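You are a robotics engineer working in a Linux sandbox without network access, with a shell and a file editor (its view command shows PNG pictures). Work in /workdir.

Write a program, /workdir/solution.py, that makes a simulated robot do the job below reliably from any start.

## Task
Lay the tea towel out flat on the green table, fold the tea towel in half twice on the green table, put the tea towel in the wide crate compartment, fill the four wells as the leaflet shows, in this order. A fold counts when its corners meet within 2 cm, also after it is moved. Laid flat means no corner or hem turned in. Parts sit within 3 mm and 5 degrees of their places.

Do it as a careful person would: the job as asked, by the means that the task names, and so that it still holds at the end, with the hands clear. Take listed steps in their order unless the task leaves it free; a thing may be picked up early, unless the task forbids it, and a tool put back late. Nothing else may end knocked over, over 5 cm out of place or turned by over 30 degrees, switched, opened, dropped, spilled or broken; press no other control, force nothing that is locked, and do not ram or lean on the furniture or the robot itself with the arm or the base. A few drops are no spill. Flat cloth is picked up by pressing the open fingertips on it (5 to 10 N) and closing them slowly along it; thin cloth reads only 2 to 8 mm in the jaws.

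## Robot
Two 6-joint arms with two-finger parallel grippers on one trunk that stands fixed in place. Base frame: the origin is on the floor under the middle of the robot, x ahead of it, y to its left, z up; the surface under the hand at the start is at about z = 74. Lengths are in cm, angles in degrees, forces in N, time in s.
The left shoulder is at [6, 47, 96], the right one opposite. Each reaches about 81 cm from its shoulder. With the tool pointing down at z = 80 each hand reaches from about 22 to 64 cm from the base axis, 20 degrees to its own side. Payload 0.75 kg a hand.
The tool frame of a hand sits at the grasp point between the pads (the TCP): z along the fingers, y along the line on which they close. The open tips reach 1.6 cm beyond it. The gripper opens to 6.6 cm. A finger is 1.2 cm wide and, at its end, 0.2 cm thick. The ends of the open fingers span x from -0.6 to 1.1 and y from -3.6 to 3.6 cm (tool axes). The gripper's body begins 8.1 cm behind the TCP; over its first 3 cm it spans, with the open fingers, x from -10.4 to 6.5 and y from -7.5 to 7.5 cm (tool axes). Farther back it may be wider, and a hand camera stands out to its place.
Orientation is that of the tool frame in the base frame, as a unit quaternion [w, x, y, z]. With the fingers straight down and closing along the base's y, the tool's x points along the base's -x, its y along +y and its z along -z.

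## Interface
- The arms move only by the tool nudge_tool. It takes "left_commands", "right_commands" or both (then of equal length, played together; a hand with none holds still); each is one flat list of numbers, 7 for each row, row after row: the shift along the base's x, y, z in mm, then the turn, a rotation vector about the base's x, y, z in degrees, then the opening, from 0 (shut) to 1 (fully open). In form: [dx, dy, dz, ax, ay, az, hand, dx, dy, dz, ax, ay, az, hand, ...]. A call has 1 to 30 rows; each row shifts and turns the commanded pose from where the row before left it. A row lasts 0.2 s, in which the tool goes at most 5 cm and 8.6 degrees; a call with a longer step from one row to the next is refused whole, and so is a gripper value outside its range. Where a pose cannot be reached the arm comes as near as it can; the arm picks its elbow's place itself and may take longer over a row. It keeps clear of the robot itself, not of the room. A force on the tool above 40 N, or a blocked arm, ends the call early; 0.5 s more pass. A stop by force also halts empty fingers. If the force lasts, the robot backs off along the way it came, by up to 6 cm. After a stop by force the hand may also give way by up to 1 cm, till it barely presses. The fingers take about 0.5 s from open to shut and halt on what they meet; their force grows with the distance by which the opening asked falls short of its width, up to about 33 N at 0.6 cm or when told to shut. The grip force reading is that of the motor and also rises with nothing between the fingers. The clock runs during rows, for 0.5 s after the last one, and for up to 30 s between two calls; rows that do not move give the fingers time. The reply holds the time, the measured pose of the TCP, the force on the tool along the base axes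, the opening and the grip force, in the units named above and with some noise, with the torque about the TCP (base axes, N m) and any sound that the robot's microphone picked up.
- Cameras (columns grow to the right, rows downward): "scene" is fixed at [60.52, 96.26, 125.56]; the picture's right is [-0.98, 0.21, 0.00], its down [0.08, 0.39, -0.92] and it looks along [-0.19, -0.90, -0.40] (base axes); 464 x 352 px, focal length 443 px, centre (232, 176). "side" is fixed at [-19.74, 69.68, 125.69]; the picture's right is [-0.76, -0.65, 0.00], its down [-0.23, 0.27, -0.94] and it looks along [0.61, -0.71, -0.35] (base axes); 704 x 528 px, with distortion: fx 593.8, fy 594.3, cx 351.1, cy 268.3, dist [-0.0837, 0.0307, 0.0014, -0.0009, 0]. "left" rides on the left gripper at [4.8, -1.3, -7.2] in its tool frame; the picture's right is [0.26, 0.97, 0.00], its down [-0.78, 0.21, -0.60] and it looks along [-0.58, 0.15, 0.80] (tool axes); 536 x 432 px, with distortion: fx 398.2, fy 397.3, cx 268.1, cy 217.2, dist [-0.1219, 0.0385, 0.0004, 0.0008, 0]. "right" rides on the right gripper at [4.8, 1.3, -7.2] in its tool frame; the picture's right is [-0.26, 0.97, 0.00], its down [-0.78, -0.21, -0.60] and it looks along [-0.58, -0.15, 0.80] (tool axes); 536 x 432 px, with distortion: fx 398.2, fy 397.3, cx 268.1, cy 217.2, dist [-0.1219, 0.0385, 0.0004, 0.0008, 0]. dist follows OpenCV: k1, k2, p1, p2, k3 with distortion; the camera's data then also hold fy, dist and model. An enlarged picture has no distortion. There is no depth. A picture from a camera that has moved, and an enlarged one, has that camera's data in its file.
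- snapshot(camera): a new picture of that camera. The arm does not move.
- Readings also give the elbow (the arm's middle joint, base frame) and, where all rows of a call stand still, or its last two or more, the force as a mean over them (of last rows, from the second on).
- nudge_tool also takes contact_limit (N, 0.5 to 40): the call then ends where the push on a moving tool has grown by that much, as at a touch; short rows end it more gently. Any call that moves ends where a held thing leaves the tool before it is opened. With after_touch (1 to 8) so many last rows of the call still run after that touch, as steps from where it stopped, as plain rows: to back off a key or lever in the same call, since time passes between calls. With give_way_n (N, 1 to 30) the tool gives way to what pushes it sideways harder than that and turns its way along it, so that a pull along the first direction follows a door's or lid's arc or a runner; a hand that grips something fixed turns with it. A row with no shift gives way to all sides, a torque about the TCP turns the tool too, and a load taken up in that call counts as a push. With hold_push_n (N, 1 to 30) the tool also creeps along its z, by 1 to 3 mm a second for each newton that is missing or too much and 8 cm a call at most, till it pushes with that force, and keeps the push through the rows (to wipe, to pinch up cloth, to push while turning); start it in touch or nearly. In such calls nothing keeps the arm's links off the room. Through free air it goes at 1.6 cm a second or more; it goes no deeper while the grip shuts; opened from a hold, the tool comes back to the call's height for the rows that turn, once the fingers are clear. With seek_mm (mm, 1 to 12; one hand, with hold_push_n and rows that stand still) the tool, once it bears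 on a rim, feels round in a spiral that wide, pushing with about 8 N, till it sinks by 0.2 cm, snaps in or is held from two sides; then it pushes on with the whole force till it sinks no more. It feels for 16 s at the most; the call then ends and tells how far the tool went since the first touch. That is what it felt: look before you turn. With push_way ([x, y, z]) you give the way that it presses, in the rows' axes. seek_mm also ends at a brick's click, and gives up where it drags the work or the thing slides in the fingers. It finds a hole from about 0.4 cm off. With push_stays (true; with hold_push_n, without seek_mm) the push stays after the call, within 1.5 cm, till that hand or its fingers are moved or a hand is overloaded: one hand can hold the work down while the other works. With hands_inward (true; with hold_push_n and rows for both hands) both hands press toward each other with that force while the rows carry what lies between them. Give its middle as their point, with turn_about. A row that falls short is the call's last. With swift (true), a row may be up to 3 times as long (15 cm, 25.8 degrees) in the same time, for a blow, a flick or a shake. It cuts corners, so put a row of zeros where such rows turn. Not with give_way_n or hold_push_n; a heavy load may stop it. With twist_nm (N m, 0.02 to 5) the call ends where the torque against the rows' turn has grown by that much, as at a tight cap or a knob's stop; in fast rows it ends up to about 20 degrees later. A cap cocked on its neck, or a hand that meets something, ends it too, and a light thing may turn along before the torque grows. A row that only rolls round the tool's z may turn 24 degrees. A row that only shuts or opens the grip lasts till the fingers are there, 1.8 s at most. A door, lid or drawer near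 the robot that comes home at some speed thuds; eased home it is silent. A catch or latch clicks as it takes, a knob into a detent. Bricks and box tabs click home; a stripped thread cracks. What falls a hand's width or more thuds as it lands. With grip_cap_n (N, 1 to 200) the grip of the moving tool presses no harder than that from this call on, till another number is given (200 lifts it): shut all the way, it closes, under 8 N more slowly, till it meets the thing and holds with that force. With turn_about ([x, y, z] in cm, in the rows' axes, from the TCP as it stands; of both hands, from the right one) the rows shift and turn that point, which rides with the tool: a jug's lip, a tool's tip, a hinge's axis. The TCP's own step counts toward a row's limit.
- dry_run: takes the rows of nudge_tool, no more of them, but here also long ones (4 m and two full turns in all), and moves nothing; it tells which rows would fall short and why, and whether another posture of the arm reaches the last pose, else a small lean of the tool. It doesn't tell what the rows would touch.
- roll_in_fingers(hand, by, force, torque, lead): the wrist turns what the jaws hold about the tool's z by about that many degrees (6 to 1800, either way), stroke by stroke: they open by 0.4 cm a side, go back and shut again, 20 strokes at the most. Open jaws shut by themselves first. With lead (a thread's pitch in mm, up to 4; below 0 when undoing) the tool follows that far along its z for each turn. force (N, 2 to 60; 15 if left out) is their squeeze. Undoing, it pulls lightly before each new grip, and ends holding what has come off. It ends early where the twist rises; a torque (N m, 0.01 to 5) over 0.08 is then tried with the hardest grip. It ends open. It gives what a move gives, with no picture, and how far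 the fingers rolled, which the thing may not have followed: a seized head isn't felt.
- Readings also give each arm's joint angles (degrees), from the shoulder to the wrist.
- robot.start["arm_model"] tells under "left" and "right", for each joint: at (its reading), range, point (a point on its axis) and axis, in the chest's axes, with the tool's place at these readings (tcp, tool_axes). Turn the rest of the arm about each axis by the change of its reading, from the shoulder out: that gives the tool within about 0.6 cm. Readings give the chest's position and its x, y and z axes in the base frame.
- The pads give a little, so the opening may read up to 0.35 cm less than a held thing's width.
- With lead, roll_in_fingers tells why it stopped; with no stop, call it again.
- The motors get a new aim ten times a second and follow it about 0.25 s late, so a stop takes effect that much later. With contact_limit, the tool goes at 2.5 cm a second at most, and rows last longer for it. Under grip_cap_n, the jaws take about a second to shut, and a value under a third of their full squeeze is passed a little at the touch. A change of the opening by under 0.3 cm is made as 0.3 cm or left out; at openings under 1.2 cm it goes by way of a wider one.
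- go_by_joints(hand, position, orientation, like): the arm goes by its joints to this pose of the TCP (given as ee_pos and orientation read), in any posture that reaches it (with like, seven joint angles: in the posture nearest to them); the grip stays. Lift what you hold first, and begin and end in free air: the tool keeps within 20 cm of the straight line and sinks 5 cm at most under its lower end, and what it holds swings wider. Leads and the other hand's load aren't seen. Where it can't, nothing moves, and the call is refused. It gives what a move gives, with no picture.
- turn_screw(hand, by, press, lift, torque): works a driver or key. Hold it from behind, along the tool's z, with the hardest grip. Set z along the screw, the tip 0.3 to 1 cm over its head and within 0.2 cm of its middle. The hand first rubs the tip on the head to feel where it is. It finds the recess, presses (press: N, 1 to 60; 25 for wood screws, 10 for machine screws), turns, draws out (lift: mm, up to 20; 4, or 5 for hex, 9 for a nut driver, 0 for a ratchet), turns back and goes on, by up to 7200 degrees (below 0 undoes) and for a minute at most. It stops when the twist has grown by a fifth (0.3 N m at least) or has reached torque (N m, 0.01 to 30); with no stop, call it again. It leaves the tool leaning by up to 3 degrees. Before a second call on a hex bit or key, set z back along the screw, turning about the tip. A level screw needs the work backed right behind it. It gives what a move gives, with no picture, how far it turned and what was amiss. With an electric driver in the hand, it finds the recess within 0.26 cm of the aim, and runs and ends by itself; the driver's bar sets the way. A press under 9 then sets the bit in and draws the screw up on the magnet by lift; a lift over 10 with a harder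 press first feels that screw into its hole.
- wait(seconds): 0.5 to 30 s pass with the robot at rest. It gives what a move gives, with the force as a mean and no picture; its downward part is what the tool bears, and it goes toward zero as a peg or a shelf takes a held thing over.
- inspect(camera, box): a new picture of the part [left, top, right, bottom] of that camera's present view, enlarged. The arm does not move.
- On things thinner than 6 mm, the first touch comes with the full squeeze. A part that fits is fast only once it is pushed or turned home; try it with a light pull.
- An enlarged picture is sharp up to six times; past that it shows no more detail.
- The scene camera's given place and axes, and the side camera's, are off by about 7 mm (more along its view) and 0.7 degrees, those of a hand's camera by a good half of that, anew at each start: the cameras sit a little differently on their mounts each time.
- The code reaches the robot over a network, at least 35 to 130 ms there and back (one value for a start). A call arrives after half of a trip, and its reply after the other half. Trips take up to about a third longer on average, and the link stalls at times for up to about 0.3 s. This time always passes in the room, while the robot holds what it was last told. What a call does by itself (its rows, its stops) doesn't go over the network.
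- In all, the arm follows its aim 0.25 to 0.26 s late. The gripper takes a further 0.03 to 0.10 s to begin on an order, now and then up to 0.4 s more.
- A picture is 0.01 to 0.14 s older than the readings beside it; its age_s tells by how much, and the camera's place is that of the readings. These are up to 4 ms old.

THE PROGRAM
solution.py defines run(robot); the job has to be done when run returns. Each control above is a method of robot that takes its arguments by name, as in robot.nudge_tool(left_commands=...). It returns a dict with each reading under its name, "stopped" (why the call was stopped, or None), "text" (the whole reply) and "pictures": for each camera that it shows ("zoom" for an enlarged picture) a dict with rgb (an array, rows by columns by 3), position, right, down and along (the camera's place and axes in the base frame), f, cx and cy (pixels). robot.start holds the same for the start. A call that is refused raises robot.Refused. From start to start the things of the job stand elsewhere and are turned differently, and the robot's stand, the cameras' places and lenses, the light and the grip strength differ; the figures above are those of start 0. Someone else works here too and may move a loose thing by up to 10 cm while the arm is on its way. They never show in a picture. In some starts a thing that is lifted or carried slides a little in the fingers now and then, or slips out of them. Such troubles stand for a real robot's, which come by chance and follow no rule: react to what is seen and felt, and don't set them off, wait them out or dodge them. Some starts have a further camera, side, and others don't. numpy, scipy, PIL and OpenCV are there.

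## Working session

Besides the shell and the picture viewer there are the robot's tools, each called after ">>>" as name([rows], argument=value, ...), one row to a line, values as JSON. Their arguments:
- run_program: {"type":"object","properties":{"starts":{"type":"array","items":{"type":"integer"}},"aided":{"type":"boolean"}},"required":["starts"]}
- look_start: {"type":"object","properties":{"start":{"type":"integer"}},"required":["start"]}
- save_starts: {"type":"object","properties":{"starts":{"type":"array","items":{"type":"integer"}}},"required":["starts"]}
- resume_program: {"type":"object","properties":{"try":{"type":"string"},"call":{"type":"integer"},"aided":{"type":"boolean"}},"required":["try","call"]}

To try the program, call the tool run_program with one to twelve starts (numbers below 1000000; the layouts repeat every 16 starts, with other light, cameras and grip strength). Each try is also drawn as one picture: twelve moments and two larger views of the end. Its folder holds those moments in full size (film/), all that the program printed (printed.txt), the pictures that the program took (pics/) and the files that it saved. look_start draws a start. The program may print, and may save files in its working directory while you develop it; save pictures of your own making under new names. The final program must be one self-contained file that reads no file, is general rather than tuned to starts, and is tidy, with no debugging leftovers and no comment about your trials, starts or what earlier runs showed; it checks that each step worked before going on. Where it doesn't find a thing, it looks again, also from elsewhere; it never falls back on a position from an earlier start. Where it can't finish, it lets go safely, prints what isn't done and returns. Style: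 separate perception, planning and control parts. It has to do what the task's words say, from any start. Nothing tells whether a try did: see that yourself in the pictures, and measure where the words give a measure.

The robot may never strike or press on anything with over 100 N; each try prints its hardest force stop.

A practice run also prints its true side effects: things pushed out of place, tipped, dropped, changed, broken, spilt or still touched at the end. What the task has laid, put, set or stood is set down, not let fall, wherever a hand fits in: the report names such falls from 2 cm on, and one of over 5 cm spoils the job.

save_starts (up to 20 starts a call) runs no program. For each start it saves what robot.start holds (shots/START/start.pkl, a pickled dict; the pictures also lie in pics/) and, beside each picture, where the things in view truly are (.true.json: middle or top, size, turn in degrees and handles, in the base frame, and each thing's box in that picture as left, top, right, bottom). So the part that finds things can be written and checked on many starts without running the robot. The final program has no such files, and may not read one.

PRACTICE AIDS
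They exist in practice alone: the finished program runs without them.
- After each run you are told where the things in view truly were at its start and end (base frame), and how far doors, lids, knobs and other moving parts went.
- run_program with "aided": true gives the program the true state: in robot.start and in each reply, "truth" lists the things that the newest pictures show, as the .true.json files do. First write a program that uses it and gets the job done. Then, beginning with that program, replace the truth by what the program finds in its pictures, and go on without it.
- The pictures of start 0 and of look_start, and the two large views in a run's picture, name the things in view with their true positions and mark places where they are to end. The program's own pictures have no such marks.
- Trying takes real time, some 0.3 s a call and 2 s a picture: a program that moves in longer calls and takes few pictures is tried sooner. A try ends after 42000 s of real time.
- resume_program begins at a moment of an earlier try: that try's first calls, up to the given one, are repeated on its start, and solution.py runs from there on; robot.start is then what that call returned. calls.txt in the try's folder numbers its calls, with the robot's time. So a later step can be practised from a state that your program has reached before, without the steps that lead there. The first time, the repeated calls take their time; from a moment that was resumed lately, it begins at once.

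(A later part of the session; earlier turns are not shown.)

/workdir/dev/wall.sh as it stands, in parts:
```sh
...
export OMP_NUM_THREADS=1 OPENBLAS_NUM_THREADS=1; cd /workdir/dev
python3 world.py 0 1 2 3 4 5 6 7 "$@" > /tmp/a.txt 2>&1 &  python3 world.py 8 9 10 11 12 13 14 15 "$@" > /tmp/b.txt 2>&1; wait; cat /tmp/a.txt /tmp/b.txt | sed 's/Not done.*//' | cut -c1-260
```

```bash
cd /workdir; cat /tmp/a.txt /tmp/b.txt | sed 's/Not done.*//' | cut -c1-200
```

```text
== start 0
  pull [-9.79  6.  ]
  pinch [('l', array([50.,  6.]), -163, 0, 73), ('r', array([47., -8.]), -63, 0, 153)]
  t 285 cpu 13 calls 127 pics 41 [26, 74, 158, 181, 229] {}
  wells [85.62, 92.5, 96.36, 89.78]
== start 1
  pull [-5.13  5.  ]
  pinch [('l', array([48.,  1.]), -154, -3, 52), ('r', array([ 49., -13.]), -31, 0, 121)]
  t 303 cpu 10 calls 137 pics 42 [26, 95, 177, 200, 247] {}
  wells [96.28, 95.48, 93.56, 89.61]
== start 2
  pinch [('l', array([52., -3.]), -42, 27, 132), ('r', array([ 39., -10.]), -87, 0, 201)]
  t 296 cpu 10 calls 130 pics 40 [25, 96, 170, 193, 241] {('flatten', 'hands'): -2.0}
  wells [94.9, 85.42, 92.73, 93.02]
  near hands ['take_long_hem', 'trail', 'carry', 'move', 'follow', [34.0, 6.0, 102.0], [54.0, 6.0, 101.0]]
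== start 3
  pinch [('l', array([55.,  9.]), -153, -9, 63), ('r', array([50., -6.]), -54, 0, 144)]
  t 289 cpu 10 calls 131 pics 40 [26, 95, 163, 187, 234] {('flatten', 'hands'): 0.6}
  wells [84.47, 95.9, 91.18, 94.0]
== start 4
  pinch [('l', array([55., -6.]), -39, 42, 117), ('r', array([ 44., -12.]), -95, 0, 209)]
  t 286 cpu 11 calls 130 pics 40 [26, 89, 159, 182, 230] {('flatten', 'hands'): -1.8}
  wells [91.53, 87.58, 96.27, 90.41]
  near hands ['take_long_hem', 'trail', 'carry', 'move', 'follow', [34.0, 6.0, 98.0], [54.0, 6.0, 98.0]]
== start 5
  pull [-6.92 -3.  ]
  pinch [('l', array([54., 11.]), 14, 0, 76), ('r', array([47., -4.]), -51, 0, 141)]
  t 283 cpu 13 calls 125 pics 41 [25, 77, 157, 180, 228] {('flatten', 'hands'): 0.6}
  wells [93.26, 94.07, 88.55, 89.63]
== start 6
  pull [-3.16  3.  ]
  pinch [('l', array([46., -0.]), -154, -6, 52), ('r', array([ 47., -15.]), -31, 0, 121)]
  t 290 cpu 10 calls 130 pics 41 [27, 83, 164, 187, 234] {}
  wells [85.51, 92.49, 95.95, 89.48]
== start 7
  pull [-10.48   6.  ]
  pinch [('l', array([52.,  7.]), -152, 0, 62), ('r', array([45., -4.]), -48, 0, 138)]
  t 300 cpu 10 calls 137 pics 42 [26, 91, 173, 196, 244] {('flatten', 'hands'): 0.6}
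  wells [85.58, 95.58, 93.74, 89.74]
== start 8
  pull [-6. 15.]
  pinch [('l', array([54., 11.]), 3, 0, 87), ('r', array([48., -3.]), -56, 0, 146)]
  t 293 cpu 13 calls 127 pics 41 [26, 82, 167, 189, 236] {('flatten', 'hands'): -0.2}
  wells [91.34, 95.17, 98.48, 87.67]
  near hands ['take_long_hem', 'trail', 'carry', 'move', 'follow', [37.0, 6.0, 98.0], [56.0, 6.0, 98.0]]
== start 9
  pull [-9.3  8. ]
  pinch [('l', array([50.,  4.]), 25, 6, 65), ('r', array([35., -3.]), -75, 0, 177)]
  t 306 cpu 10 calls 140 pics 42 [26, 97, 180, 202, 250] {('flatten', 'hands'): -0.4}
  wells [87.4, 95.58, 88.53, 95.39]
  near hands ['take_long_hem', 'trail', 'carry', 'move', 'follow', [34.0, 6.0, 98.0], [54.0, 6.0, 98.0]]
== start 10
  pull [-11.54   7.  ]
  pinch [('l', array([50.,  6.]), -162, 0, 72), ('r', array([47., -9.]), -63, 0, 153)]
  t 290 cpu 12 calls 127 pics 41 [26, 80, 164, 187, 234] {}
  wells [95.06, 87.05, 92.79, 101.1]
== start 11
  Failure t=77 the oil bottle is not where it was ['run', 'clear_table', 'shift', 'transfer', 'pick']
  pull [-9.6  9. ]
  pinch [('l', array([50.,  4.]), 32, 3, 58), ('r', array([35., -2.]), -76, 0, 178)]
  t 317 cpu 11 calls 141 pics 45 [26, 104, 190, 213, 260] {('flatten', 'hands'): -0.4}
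  wells [91.57, 95.46, 88.48, 90.48]
  near hands ['take_long_hem', 'trail', 'carry', 'move', 'follow', [34.0, 6.0, 98.0], [54.0, 6.0, 98.0]]
== start 12
  pull [-7.91  5.  ]
  pinch [('l', array([52.,  8.]), -149, 0, 59), ('r', array([45., -4.]), -50, 0, 140)]
  t 300 cpu 12 calls 140 pics 42 [26, 92, 174, 197, 245] {('flatten', 'hands'): 0.7}
  wells [87.42, 92.43, 96.33, 90.39]
== start 13
  pull [-7.18 23.  ]
  Failure t=97 the right hand cannot slide the towel ['flatten', 'pull_nearer', 'plan_towel_slide', 'plan_skid']
  Failure t=97 the left hand cannot slide the towel ['flatten', 'pull_nearer', 'plan_towel_slide', 'plan_skid']
  pinch [('l', array([57.,  6.]), 13, 27, 65), ('r', array([50., -8.]), -62, 0, 152)]
  t 305 cpu 10 calls 137 pics 42 [26, 92, 179, 202, 249] {('flatten', 'hands'): 0.2}
  wells [95.8, 87.28, 93.02, 96.94]
  near hands ['take_long_hem', 'trail', 'carry', 'move', 'follow', [37.0, 6.0, 98.0], [57.0, 6.0, 98.0]]
== start 14
  pull [-12.37  23.  ]
  pinch [('l', array([48.,  4.]), -168, 0, 78), ('r', array([34., -3.]), -80, 0, 182)]
  t 310 cpu 10 calls 138 pics 42 [26, 93, 182, 205, 253] {('flatten', 'hands'): -0.4}
  wells [94.86, 91.24, 97.2, 101.77]
  near hands ['take_long_hem', 'trail', 'carry', 'move', 'follow', [34.0, 6.0, 98.0], [54.0, 6.0, 98.0]]
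== start 15
  pinch [('l', array([58.,  2.]), -1, 36, 79), ('r', array([ 52., -12.]), -56, 0, 146)]
  t 270 cpu 10 calls 119 pics 39 [26, 78, 144, 166, 214] {}
  wells [93.22, 86.14, 90.59, 99.66]
```

```bash
cd /workdir; cat src/h_job.py
```

```text
# ======================================================================================
# The job
# ======================================================================================

class Scene:
    """What is known of the things on the table, and the looks that keep it up to date."""

    def __init__(self, rig):
        self.rig = rig
        self.crate = self.leaflet = self.layout = self.towel = self.towel_centre = None
        self.towel_heading = 90
        self.places = {}
        self.confirmed = set()

    def things(self, but=None):
        things = [(CRATE, self.crate), (LEAFLET, self.leaflet), *self.places.items()]
        return [(solid, pose) for solid, pose in things if pose is not None and solid is not but]

    def blocks(self, but=None):
        return [STAND, *itertools.starmap(block_of, self.things(but))]

    def note(self, item, pose):
        self.places[item] = pose
        self.confirmed.discard(item)
        self.rig.blocks = self.blocks()

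    def place_of(self, item):
        if self.places[item] is None:
            self.find_item(item)
        return self.places[item]

    def look(self, spots, distance):
        """A picture from each hand that is given a spot to look at."""
        self.rig.travel(plan_looks(self.rig.arms, spots, distance, self.rig.blocks), {h: JAW_SPAN for h in spots})
        return [self.rig.look(h) for h in spots]

    def look_at(self, spot, distance):
        return self.look({"left" if spot[1] > 0 else "right": spot}, distance)

    def look_around(self):
        return [view for x, y in ((32, 34), (58, 32), (58, 10), (32, 10))
                for view in self.look({"left": (x, y), "right": (x, y - 40)}, 44)]

    def survey(self):
        """Look over the table, calibrate the arms on the pictures, and find everything."""
        rig, views = self.rig, []
        for poses in survey_poses():
            rig.travel(poses, {h: JAW_SPAN for h in HANDS})
            views += [rig.look(h) for h in HANDS]
        if calibrate_by_features(rig.arms, Matches(views)) < 0.5:
            raise Failure("the hand cameras' pictures do not fit together")
        for hand in HANDS:
            rig.resync(hand)
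        top = TopView(views, (15, -90), (92, 62), 0.3)
        self.crate = find_crate(views, top)
        self.leaflet = find_leaflet(views, top, self.crate)
        self.layout = Layout(find_near_edge(top), find_left_edge(top), self.crate)
        for item in ITEMS:
            self.note(item, self.spot_item(item, views))
        self.towel_centre = self.outline(views[:12]).centre

    def spot_item(self, item, views):
        return item.find(views, self.things(), (53, -11), (36, 74))

    def find_item(self, item, near=None):
        """Look for an item around a place, and failing that everywhere."""
        before, pose = self.places[item], None
        self.note(item, None)
        if near is not None:
            views = self.look_at(near, 34) + self.look_at(near + [0, 5, 0], 42)
            pose = item.find(views, self.things(), near, 18)
        pose = pose or self.spot_item(item, self.look_around())
        if pose is None:
            raise Failure(f"the {item.name} is not in sight")
        self.note(item, pose)
        if before and norm(pose.p - before.p) < 0.8:
            self.confirmed.add(item)

    def outline(self, views):
        low, high = np.array([self.layout.near_edge + 0.8, -50]), np.array([78, self.layout.left_edge - 1.5])
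        return Towel(views, low, high, self.blocks(), along(self.towel_heading))

    def see_towel(self, views):
        """The towel's outline from these views, and from more where they miss some of it."""
        try:
            towel = self.outline(views)
        except Failure:
            views = self.look_around()
            towel = self.outline(views)
        for distance in (36, 44, 30):
            if towel.unseen() is not None:
                views = views + self.look_at(towel.unseen(), distance)
                towel = self.outline(views)
        self.towel, self.towel_centre = towel, towel.centre
        return towel

    def see_heap(self):
        return self.see_towel(self.look({h: self.towel_centre + [0, 4 * SIDE[h]] for h in HANDS}, 42))

    def see_spread(self, *xs):
        """The towel where it has been laid, from above both its ends."""
        rounds = [{h: (x + self.layout.shift, self.layout.towel_y + 19 * SIDE[h]) for h in HANDS} for x in xs]
        return self.see_towel([view for spots in rounds for view in self.look(spots, 34)])


class TowelWork:
    """Flattens the towel, folds it twice and lays it in the crate."""

    # How far beyond the laid towel's middle and how high the hands are, row by row, while they cast it flat.
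    CAST = [(16.6, 27.5), (12.2, 25.5), (8.6, 22.3), (5.6, 18.6), (2.6, 14.9), (-0.4, 12.2)]
    OVERHANG = 3.3
    LANDING = 0.7
    SIDE_LANDING = 0.6
    DROP = 1.5
    LAY = (2, 15.5), (7, 13), (11, 10.3), (19, 2.6), (20.5, 1.2)
    PACKET_HEADING = 180

    def __init__(self, rig, scene):
        self.rig, self.scene, self.arms = rig, scene, rig.arms

    # ---- laying it flat

    def flatten(self, towel=None):
        """Hang the towel by a hem and lay it out, till it is seen to lie flat."""
        towel = towel or self.scene.see_heap()
        for _ in range(8):
            if towel.measures(TOWEL_LENGTH, TOWEL_WIDTH, 1.5):
                return
            try:
                hem, pull = self.choose_hem(towel)
                pinches = plan_hem_pinches(self.arms, hem, self.rig.blocks)
                if pinches is None:
                    self.pull_nearer(towel, pull)
                    towel = self.scene.see_heap()
                else:
                    self.lay_out(*self.take_long_hem(hem, pinches))
                    towel = self.scene.see_spread(56, 33)
            except Failure:
                self.rig.set_down_cloth()
                towel = self.scene.see_heap()
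        raise Failure("the towel does not lie flat")

    def choose_hem(self, towel):
        """The likeliest hem, and the pull that would bring it within easy reach."""
        options = [(likeness, hem, plan_pull(self.arms, towel, hem, self.scene.layout.near_edge)) for likeness, hem in towel.hems()]
        return cheapest(((norm(pull) / 25 - likeness - hem.long * (1 + 0.4 * hem.side), (hem, pull))
                         for likeness, hem, pull in options), "take the towel by a hem")

    def pull_nearer(self, towel, pull):
        hand, poses = plan_towel_slide(self.arms, towel, pull)
        self.rig.skid(hand, poses, 4.5, 4, 7)
        self.scene.towel_centre = towel.centre + (poses[-1].p - poses[0].p)[:2]

    def take_long_hem(self, hem, pinches):
        """Get both hands onto the corners of a long hem, starting from this hem; also gives the cloth's side."""
        self.rig.pinch(pinches)
        if not hem.long:
            left, right = (pinches[h].insets for h in HANDS)
            self.trail(Sheet(pinches, min(hem.length + 1, TOWEL_WIDTH) - 0.5 - left[1] - right[1], 180, left[0] - right[0]))
            pinches["right"] = self.take_trailing_corner()
        length = min(hem.length + 1, TOWEL_LENGTH + 0.3) if hem.long else TOWEL_LENGTH
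        return Sheet(pinches, length - sum(k.insets[0] for k in pinches.values()), 90), hem.side

    def trail(self, sheet):
        """Hang the towel by a short hem and trail the other onto the table; the left hand keeps its corner."""
        rig, (x, y), (left, right) = self.rig, self.scene.layout.hanging, (sheet.pinches[h] for h in HANDS)
        top = TOWEL_LENGTH - right.insets[0] + 3
        rig.carry(sheet.pinches, sheet.hoisted(rig.tips(), x, y, top), 18, calm=True)
        rig.carry(sheet.pinches, [sheet.at(x, y + 7, top - 5.5), sheet.at(x, 6, top - 6.5 + y)], 14, calm=True)
        rig.jaws({"right": JAW_SPAN})
        rig.move({"left": [left.carried(np.array([x - 12, max(10, y + 22), 96])), left.carried(np.array([x - 12, y + 28, 93]))],
                  "right": [right.carried(np.array([x + 11, -6, 106])), self.trailing_view(34)]}, 20, by_joints=True)

    def trailing_view(self, distance):
        return viewing_pose("right", at_height(self.scene.layout.hanging + [-8, 3], TABLE_Z), distance, tool_axes(45))

    def take_trailing_corner(self):
        corner = other_way(self.scene.outline([self.rig.look("right")]).outermost(-135))
        pinch = cheapest(ridge_pinches(self.arms["right"], corner, CORNER_CREST, 0, 90, self.rig.blocks), "pinch the towel's corner")
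        self.rig.pinch({"right": pinch})
        return pinch

    def lay_out(self, sheet, side):
        """Hang the towel by a long hem, cast its free hem onto the table on that side and lay the rest from there."""
        rig, layout = self.rig, self.scene.layout
        more = 5.5 - np.mean([k.insets[1] for k in sheet.pinches.values()])

        def at(beyond, height):
            return sheet.at(43.3 + layout.shift + side * beyond, layout.towel_y, height)

        rig.carry(sheet.pinches, sheet.hoisted(rig.tips(), 43.3 + layout.shift + side * 10.2, layout.towel_y, 29.7 + more)
                  + [at(21.2, 28.5 + more)], 16, calm=True)
        rig.carry(sheet.pinches, [at(beyond, height + more) for beyond, height in self.CAST])
        rig.carry(sheet.pinches, [at(-9.8 - more, 3.0)], 12)
        ridges = {h: k.undone_at(at(-9.5 - more, 0)[h][0][:2]) for h, k in sheet.pinches.items()}
        draws = {h: np.array([-1.9 * side, 0.5 * SIDE[h]]) for h in HANDS}
        rig.unpinch(ridges, draws)
        rig.iron({h: k.pose(k.width, CLOTH_Z, draws[h]) for h, k in ridges.items()})

    # ---- folding

    def unfold(self, strip):
        """Hang the folded strip by its upper hem and lay it flat again."""
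        corners = {h: Corner(p + strip.away * 0.6, strip.leftward * -SIDE[h], strip.away)
                   for h, p in zip(HANDS, strip.corners[[3, 0]])}
        hem = Hem(corners, TOWEL_LENGTH, True, 1)
        self.lay_out(*self.take_long_hem(hem, plan_hem_pinches(self.arms, hem, self.rig.blocks)))
        self.flatten(self.scene.see_spread(56, 33))

    def fold_lengthwise(self):
        """Lift the towel by its middle line, so that its halves hang together, and lay it down."""
        rig, flat, x, y = self.rig, self.scene.towel.quad, 28 + self.scene.layout.shift, self.scene.layout.towel_y
        pinches = {h: plan_crease_pinch(self.arms[h], flat, rig.blocks) for h in HANDS}
        rig.pinch(pinches)
        sheet = Sheet(pinches, norm(pinches["left"].spot - pinches["right"].spot), 90)
        rig.carry(pinches, sheet.hoisted(rig.tips(), *flat.centre, 17.5) + [sheet.at(x, y, 17.5)], 12, calm=True)
        rig.carry(pinches, [sheet.at(x + ahead, y, height) for ahead, height in
                            self.LAY], 13)
        rig.let_go(pinches, rise=7)
        strip = self.scene.see_spread(42)
        if not strip.measures(TOWEL_LENGTH, TOWEL_WIDTH / 2, 2.6):
            raise Failure("the first fold is not even")

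    def slide_over_edge(self, strip, length):
        """Slide the strip till its left end overhangs the table; returns its corners and the edge's y."""
        x, edge = self.scene.layout.lane_x, self.scene.layout.left_edge
        for _ in range(4):
            start = strip.ends["right"] + strip.leftward * (length - 6)
            goal = np.array([x, edge + self.OVERHANG - 6])
            self.rig.skid("left", plan_skid(self.arms["left"], start, goal, (heading(strip.leftward) - 180, -90),
                                            TABLE_Z + 0.4), 5, 6)
            views = self.scene.look({"left": (x, edge - 3), "right": (x, edge - 37)}, 32)
            edge = find_left_edge(TopView(views[:1], (x - 16, edge - 6), (x + 16, edge + 6), 0.1))
            strip = self.scene.see_towel(views).quad
            if abs((strip.ends["right"] + strip.leftward * length)[1] - edge - self.OVERHANG) < 1.0:
                return strip, edge
        raise Failure("the towel cannot be slid over the table's edge")

    def take_overhang(self, strip, length, edge):
        """Take both layers of the overhanging end by their faces; returns how deep they are in the jaws."""
        rig = self.rig
        reach = (edge + 0.5 - strip.ends["right"][1]) / strip.leftward[1]
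        hand = EndFold(self.arms["left"], strip.ends["right"], strip.leftward, reach)
        rig.travel({"left": hand.at(7, 13, -78)}, {"left": 6.2}, ease=False)
        rig.move({"left": [hand.at(7, -0.3, -78), hand.at(1, -0.3, -78)]}, 12)
        rig.settle(["left"], 0.2, 2)
        rig.move({"left": hand.at(0, -0.3, -78)}, 6)
        rig.jaws({"left": 0.0}, 6, {"left": hand.at(0, 0.3, -78)}, grip_cap_n=200)
        rig.play({"left": [rig.goal["left"]] * 2})
        if not rig.holds(["left"]):
            raise Failure("the jaws missed the towel's end")
        draw = np.clip(8 - strip.ends["right"][1], 0, 15)
        rig.move({"left": [hand.at(draw * 0.3, 4, -70), hand.at(draw, 12, -55)]}, 10, by_joints=True)
        return length - reach

    def fold_across(self):
        """Lay the strip's left end onto its right end."""
        rig, strip = self.rig, self.scene.towel.quad
        length = float(np.clip(strip.lengths.mean(), 44.8, 46.0))
        strip, edge = self.slide_over_edge(strip, length)
        depth = self.take_overhang(strip, length, edge)
        lying = self.scene.outline(self.scene.look({"right": (self.scene.layout.lane_x, max(10, edge - 37))}, 32))
        corner = lying.outermost(-135).p
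        way = unit(rig.tips()["left"][:2] - (corner + lying.outermost(-45).p) / 2)
        end = corner - across(way) * (strip.widths[1] / 2 - self.SIDE_LANDING)
        rig.travel({"right": HOME["right"]}, ease=False)
        hand = EndFold(self.arms["left"], end, way, depth + self.LANDING)
        rig.move({"left": [hand.at(*step) for step in ((28, 13.5, -25), (20, 16, -5), (11, 12.8, 15), (4, 7.5, 27))]},
                 11, by_joints=True)
        rig.move({"left": [hand.at(0.3, 3.5, 35), hand.at(-0.2, 1.0, 35)]}, 7, by_joints=True)
        rig.jaws({"left": 1.6}, 3, {"left": hand.at(0.2, 1.4, 35)})
        rig.move({"left": [hand.at(-depth - 1, 1.6, 25), hand.at(-depth - 3, 6, 10)]}, 7, ease=False)
        self.see_packet("left", end + hand.way * TOWEL_LENGTH / 4)

    def see_packet(self, hand, spot):
        packet = self.scene.see_towel(self.scene.look({hand: spot}, 36))
        if not packet.measures(TOWEL_LENGTH / 2, TOWEL_WIDTH / 2, 3.0):
            raise Failure("the second fold is not even")
        return packet.quad

    # ---- into the crate

    def take_packet(self, packet):
        """Slide the folded towel to the right hand, which pinches all four layers of its closed end."""
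        rig, goal = self.rig, self.scene.layout.packet
        yaws = heading(packet.leftward) - self.PACKET_HEADING - 55, -55
        rig.skid("left", plan_skid(self.arms["left"], packet.centre, goal, yaws, TABLE_Z + 0.6), 6, 5)
        rig.travel({"left": HOME["left"]}, ease=False)
        self.scene.towel_heading = self.PACKET_HEADING
        packet = self.see_packet("right", goal - [3, 0])
        turn = wrap(heading(self.scene.crate.R[:, 0]) + 180 - heading(packet.leftward))
        pinches = {"right": plan_packet_pinch(self.arms["right"], packet, turn, rig.blocks)}
        rig.pinch(pinches, 7, 8)
        return pinches

    def pack(self):
        """Hang the folded towel from its closed end and trail it into the crate's wide compartment."""
        rig, crate = self.rig, self.scene.crate
        pinches = self.take_packet(self.scene.towel.quad)
        pinch, start = pinches["right"], rig.tips()["right"][:2]
        hang, end = TOWEL_LENGTH / 2 - SCOOP_DEPTH, 11.6 - SCOOP_DEPTH

        def over(x):
            return (crate.p + crate.R @ at_height(COMPARTMENT - [x, 0], 0.0))[:2]

        def at(xy, height, share=1.0):
            return {"right": (at_height(xy, CRATE_FLOOR_Z + height), pinch.goal * share)}

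        inward = -pinch.out
        rig.carry(pinches, [at(start + inward * 2, 8, 0), at(start + inward * 8, hang + 2, 0), at(start + inward * 7, hang + 6, 0.1),
                            at((start + over(-15)) / 2, hang + 6, 0.5), at(over(-10), hang + 6), at(over(-11), hang + 2)],
                  12, calm=True)
        rig.carry(pinches, [at(over(-7), hang - 1.5), at(over(end - 4.6), 8), at(over(end), 3.5), at(over(end), self.DROP)], 8)
        rig.let_go(pinches, 5, 4)
        rig.iron({"right": pinch.carried(at_height(over(end + SCOOP_DEPTH / 2), CRATE_FLOOR_Z + 0.6))})
        rig.move({"right": raised(rig.target("right"), 8)}, ease=False)
        views = self.scene.look({"right": over(-4)}, 36) + self.scene.look({"right": over(6)}, 36)
        self.scene.crate = refit_crate(views, crate, 1.0)
        inside, on_walls = towel_in_crate(views, self.scene.crate)
        if not 250 < inside < 430 or on_walls > 3:
            raise Failure("the towel does not lie folded inside the compartment")


class ItemWork:
    """Moves the four items: out of the towel's way, and later into their wells."""

    # Where an item is set, try by try, beside the place at which its well is seen.
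    SEARCH = [(0, 0), (0, 0), (0.3, 0), (-0.3, 0), (0, 0.35), (0, -0.35)]

    def __init__(self, rig, scene):
        self.rig, self.scene = rig, scene

    def plan(self, hand, item, goals, for_well=False):
        return plan_move(self.rig.arms[hand], item, self.scene.place_of(item), goals, self.scene.blocks(item), for_well)

    # ---- one move

    def pick(self, hand, item, grip):
        """Take an item after a last look at it; returns the pose that it had."""
        rig, pose = self.rig, self.scene.place_of(item)
        tool = moved_by(pose, grip.tool)
        hover = 2.5 + ((tip_of(tool) - pose.p - item.points @ pose.R.T) @ tool.R[:, 2]).max()
        rig.travel(dict(HOME, **{hand: drawn_back(tool, min(hover, 7.0))}), {hand: jaw_width(grip)})
        views = [rig.look(hand)]
        seen = item.fit(views, pose, 1.0)
        if item.agreement(views, seen) > 0.55 and item.coloured(views, seen)[0] > 100:
            pose = Pose(seen.p, pose.R if item.round and standing(pose) else seen.R)
        elif item not in self.scene.confirmed:
            raise Failure(f"the {item.name} is not where it was")
        tool = moved_by(pose, grip.tool)
        rig.move({hand: drawn_back(tool, hover - 1.8)}, 8)
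        rig.settle([hand], 0.12, 2)
        if not (rig.move({hand: tool}, 8) and rig.grip(hand, grip.width)):
            raise Failure(f"the jaws missed the {item.name}")
        return pose

    def bring(self, hand, grip, poses, speed, **options):
        """Move a held item through tool poses."""
        if not (self.rig.move({hand: poses}, speed, **options) and self.rig.holds([hand], grip.width - 0.7)):
            raise Failure("an item was lost or caught on its way")

    def carry(self, hand, item, grip, start, goal):
        path = plan_carry(self.rig.arms[hand], item, grip, start, goal, self.scene.blocks(item))
        if path is None:
            raise Failure(f"there is no free way for the {item.name}")
        self.bring(hand, grip, path[0], 8, ease=False)
        self.bring(hand, grip, path[1:], 16, by_joints=True)

    def tool_for(self, hand, item, grip, goal):
        """The hand's pose that puts the held item at a goal, after a look at how it sits in the fingers."""
        view, tool = self.rig.look(hand), self.rig.pose(hand)
        axes = tool.R @ grip.tool.R.T
        return moved_by(goal, relative(tool, item.fit_held(view, Pose(tool.p - axes @ grip.tool.p, axes), tool)))

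    def stand(self, hand, item, grip, goal):
        self.bring(hand, grip, raised(moved_by(goal, grip.tool), 0.05), 7)

    def insert(self, hand, item, grip, goal):
        """Lower the held item into its well; where it lands on the rim, lift it and aim anew."""
        rig = self.rig

        def sinks(height):
            self.bring(hand, grip, raised(tool, height), 4)
            return rig.pose(hand).p[2] - tool.p[2] - height

        for shift in self.SEARCH:
            tool = self.tool_for(hand, item, grip, Pose(goal.p + at_height(shift, 0.0), goal.R))
            self.bring(hand, grip, raised(tool, WELL_DEPTH + 0.7), 6)
            rig.settle([hand], 0.07, 3)
            if sinks(WELL_DEPTH - 1.0) < 0.4 and sinks(0.0) < 0.8:
                return
            self.bring(hand, grip, raised(tool, WELL_DEPTH + 2), 6)
        raise Failure("an item does not go into its well")

    def put_back(self, hand, item, grip, start):
        rig, tool = self.rig, moved_by(start, grip.tool)
        z = max(rig.target(hand).p[2], tool.p[2] + 6.5)
        way = [Pose(at_height(pose.p, z), pose.R) for pose in (rig.target(hand), tool)]
        with contextlib.suppress(Failure):
            self.bring(hand, grip, way + [tool], 10, by_joints=True)

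    def transfer(self, hand, item, grip, goal, set_down, play):
        """Take an item to a goal and open the jaws by that play; False if it had to be looked for again."""
        rig, start, done = self.rig, None, False
        try:
            start = self.pick(hand, item, grip)
            self.carry(hand, item, grip, start, goal)
            set_down(hand, item, grip, goal)
            done = True
        except Failure:
            if start and rig.holds([hand], grip.width - 0.7):
                self.put_back(hand, item, grip, start)
        near = tip_of(rig.target(hand))
        if rig.width[hand] < 0.1:
            rig.jaws({hand: min(JAW_SPAN, grip.width + play)}, 3)
        rig.back_off(hand, item.hold + 3.0)
        if done:
            self.scene.note(item, goal)
        else:
            self.scene.find_item(item, near)
        return done

    def shift(self, item, spots, clearings):
        """Stand an item on the first spot that a hand can take it to; a lying one may go by way of a clearing."""
        pose, arms = self.scene.place_of(item), self.rig.arms
        options = [(hand, standing_at(item, spot)) for spot in spots for hand in HANDS]
        if not standing(pose):
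            options += [(hand, standing_at(item, spot)) for spot in clearings for hand in HANDS]
            options += [(hand, lying_at(item, spot, pose, arms[hand].shoulder)) for spot in clearings for hand in HANDS]
        for hand, goals in options:
            plan = self.plan(hand, item, goals)
            if plan:
                self.transfer(hand, item, *plan, self.stand, 2.0)
                return
        if standing(pose):
            raise Failure(f"there is no way to move the {item.name}")
        hand = "left" if pose.p[1] > 0 else "right"
        poses = plan_drag(arms[hand], pose, self.scene.layout.clearings[0], self.scene.blocks(item))
        self.rig.skid(hand, poses, 1.5, 4)
        self.scene.find_item(item, tip_of(poses[-1]))

    # ---- the steps

    def clear_table(self):
        """Put the items where the towel will not touch them."""
        layout, shoulder = self.scene.layout, self.rig.arms["left"].shoulder
        for _ in range(14):
            places = {item: self.scene.place_of(item) for item in ITEMS}
            in_way = [item for item, pose in places.items() if layout.room_from_towel(pose.p) < 2.8]
            if not in_way:
                return
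            item = min(in_way, key=lambda item: norm(places[item].p - shoulder - [50, 0, 0]))
            others = [pose.p for other, pose in places.items() if other is not item]
            places = layout.parking_places(shoulder, others)
            self.shift(item, places[:200:20], places[:60:20])
        raise Failure("the items cannot be put out of the towel's way")

    def look_into_well(self, item, distance):
        well = at_height(seated_in(item, self.scene.crate)[0].p, TABLE_Z + CRATE_SIZE[2])
        self.rig.travel({"right": viewing_pose("right", well, distance, tool_axes(90))}, {"right": JAW_SPAN})
        return self.rig.look("right")

    def see_well(self, item):
        """Find the empty wells exactly, from just above this item's."""
        scene = self.scene
        for distance in (20, 26, 32):
            view = self.look_into_well(item, distance)
            crate, share = align_wells(view, scene.crate, ITEMS[ITEMS.index(item):])
            if share > 0.4:
                scene.crate = crate
                return
            scene.crate = refit_crate([view], CRATE.resting(scene.crate.p, heading(scene.crate.R[:, 0])), 2.0)
        raise Failure(f"the well for the {item.name} is not in sight")

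    def fill_well(self, item):
        """Bring an item within the right hand's reach and seat it in its well."""
        scene = self.scene

        def plan():
            return standing(scene.place_of(item)) and self.plan("right", item, seated_in(item, scene.crate), True)

        for _ in range(12):
            if plan():
                self.see_well(item)
            found = plan()
            if not found:
                self.shift(item, scene.layout.handovers, scene.layout.clearings)
            elif self.transfer("right", item, *found, self.insert, 1.0):
                if any(shows_seated(self.look_into_well(item, far), item, scene.place_of(item)) for far in (26, 33)):
                    return
                scene.find_item(item)
        raise Failure(f"the {item.name} does not go into its well")


def run(robot):
    rig = Rig(robot)
    scene = Scene(rig)
    towel, items = TowelWork(rig, scene), ItemWork(rig, scene)
    steps = [("find the things", scene.survey), ("make room for the towel", items.clear_table),
             ("lay the towel flat", towel.flatten), ("fold it", towel.fold_lengthwise),
             ("fold it again", towel.fold_across), ("put it in the crate", towel.pack)]
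    steps += [(f"put the {item.name} in its well", partial(items.fill_well, item)) for item in ITEMS]
    for done, (_, step) in enumerate(steps):
        try:
            step()
        except (Failure, robot.Refused) as trouble:
            print(f"Stopped: {trouble}. Not done: {', '.join(name for name, _ in steps[done:])}.")
            break
    with contextlib.suppress(Failure, robot.Refused):
        rig.set_down_cloth()
        rig.travel(HOME, ease=False)
```

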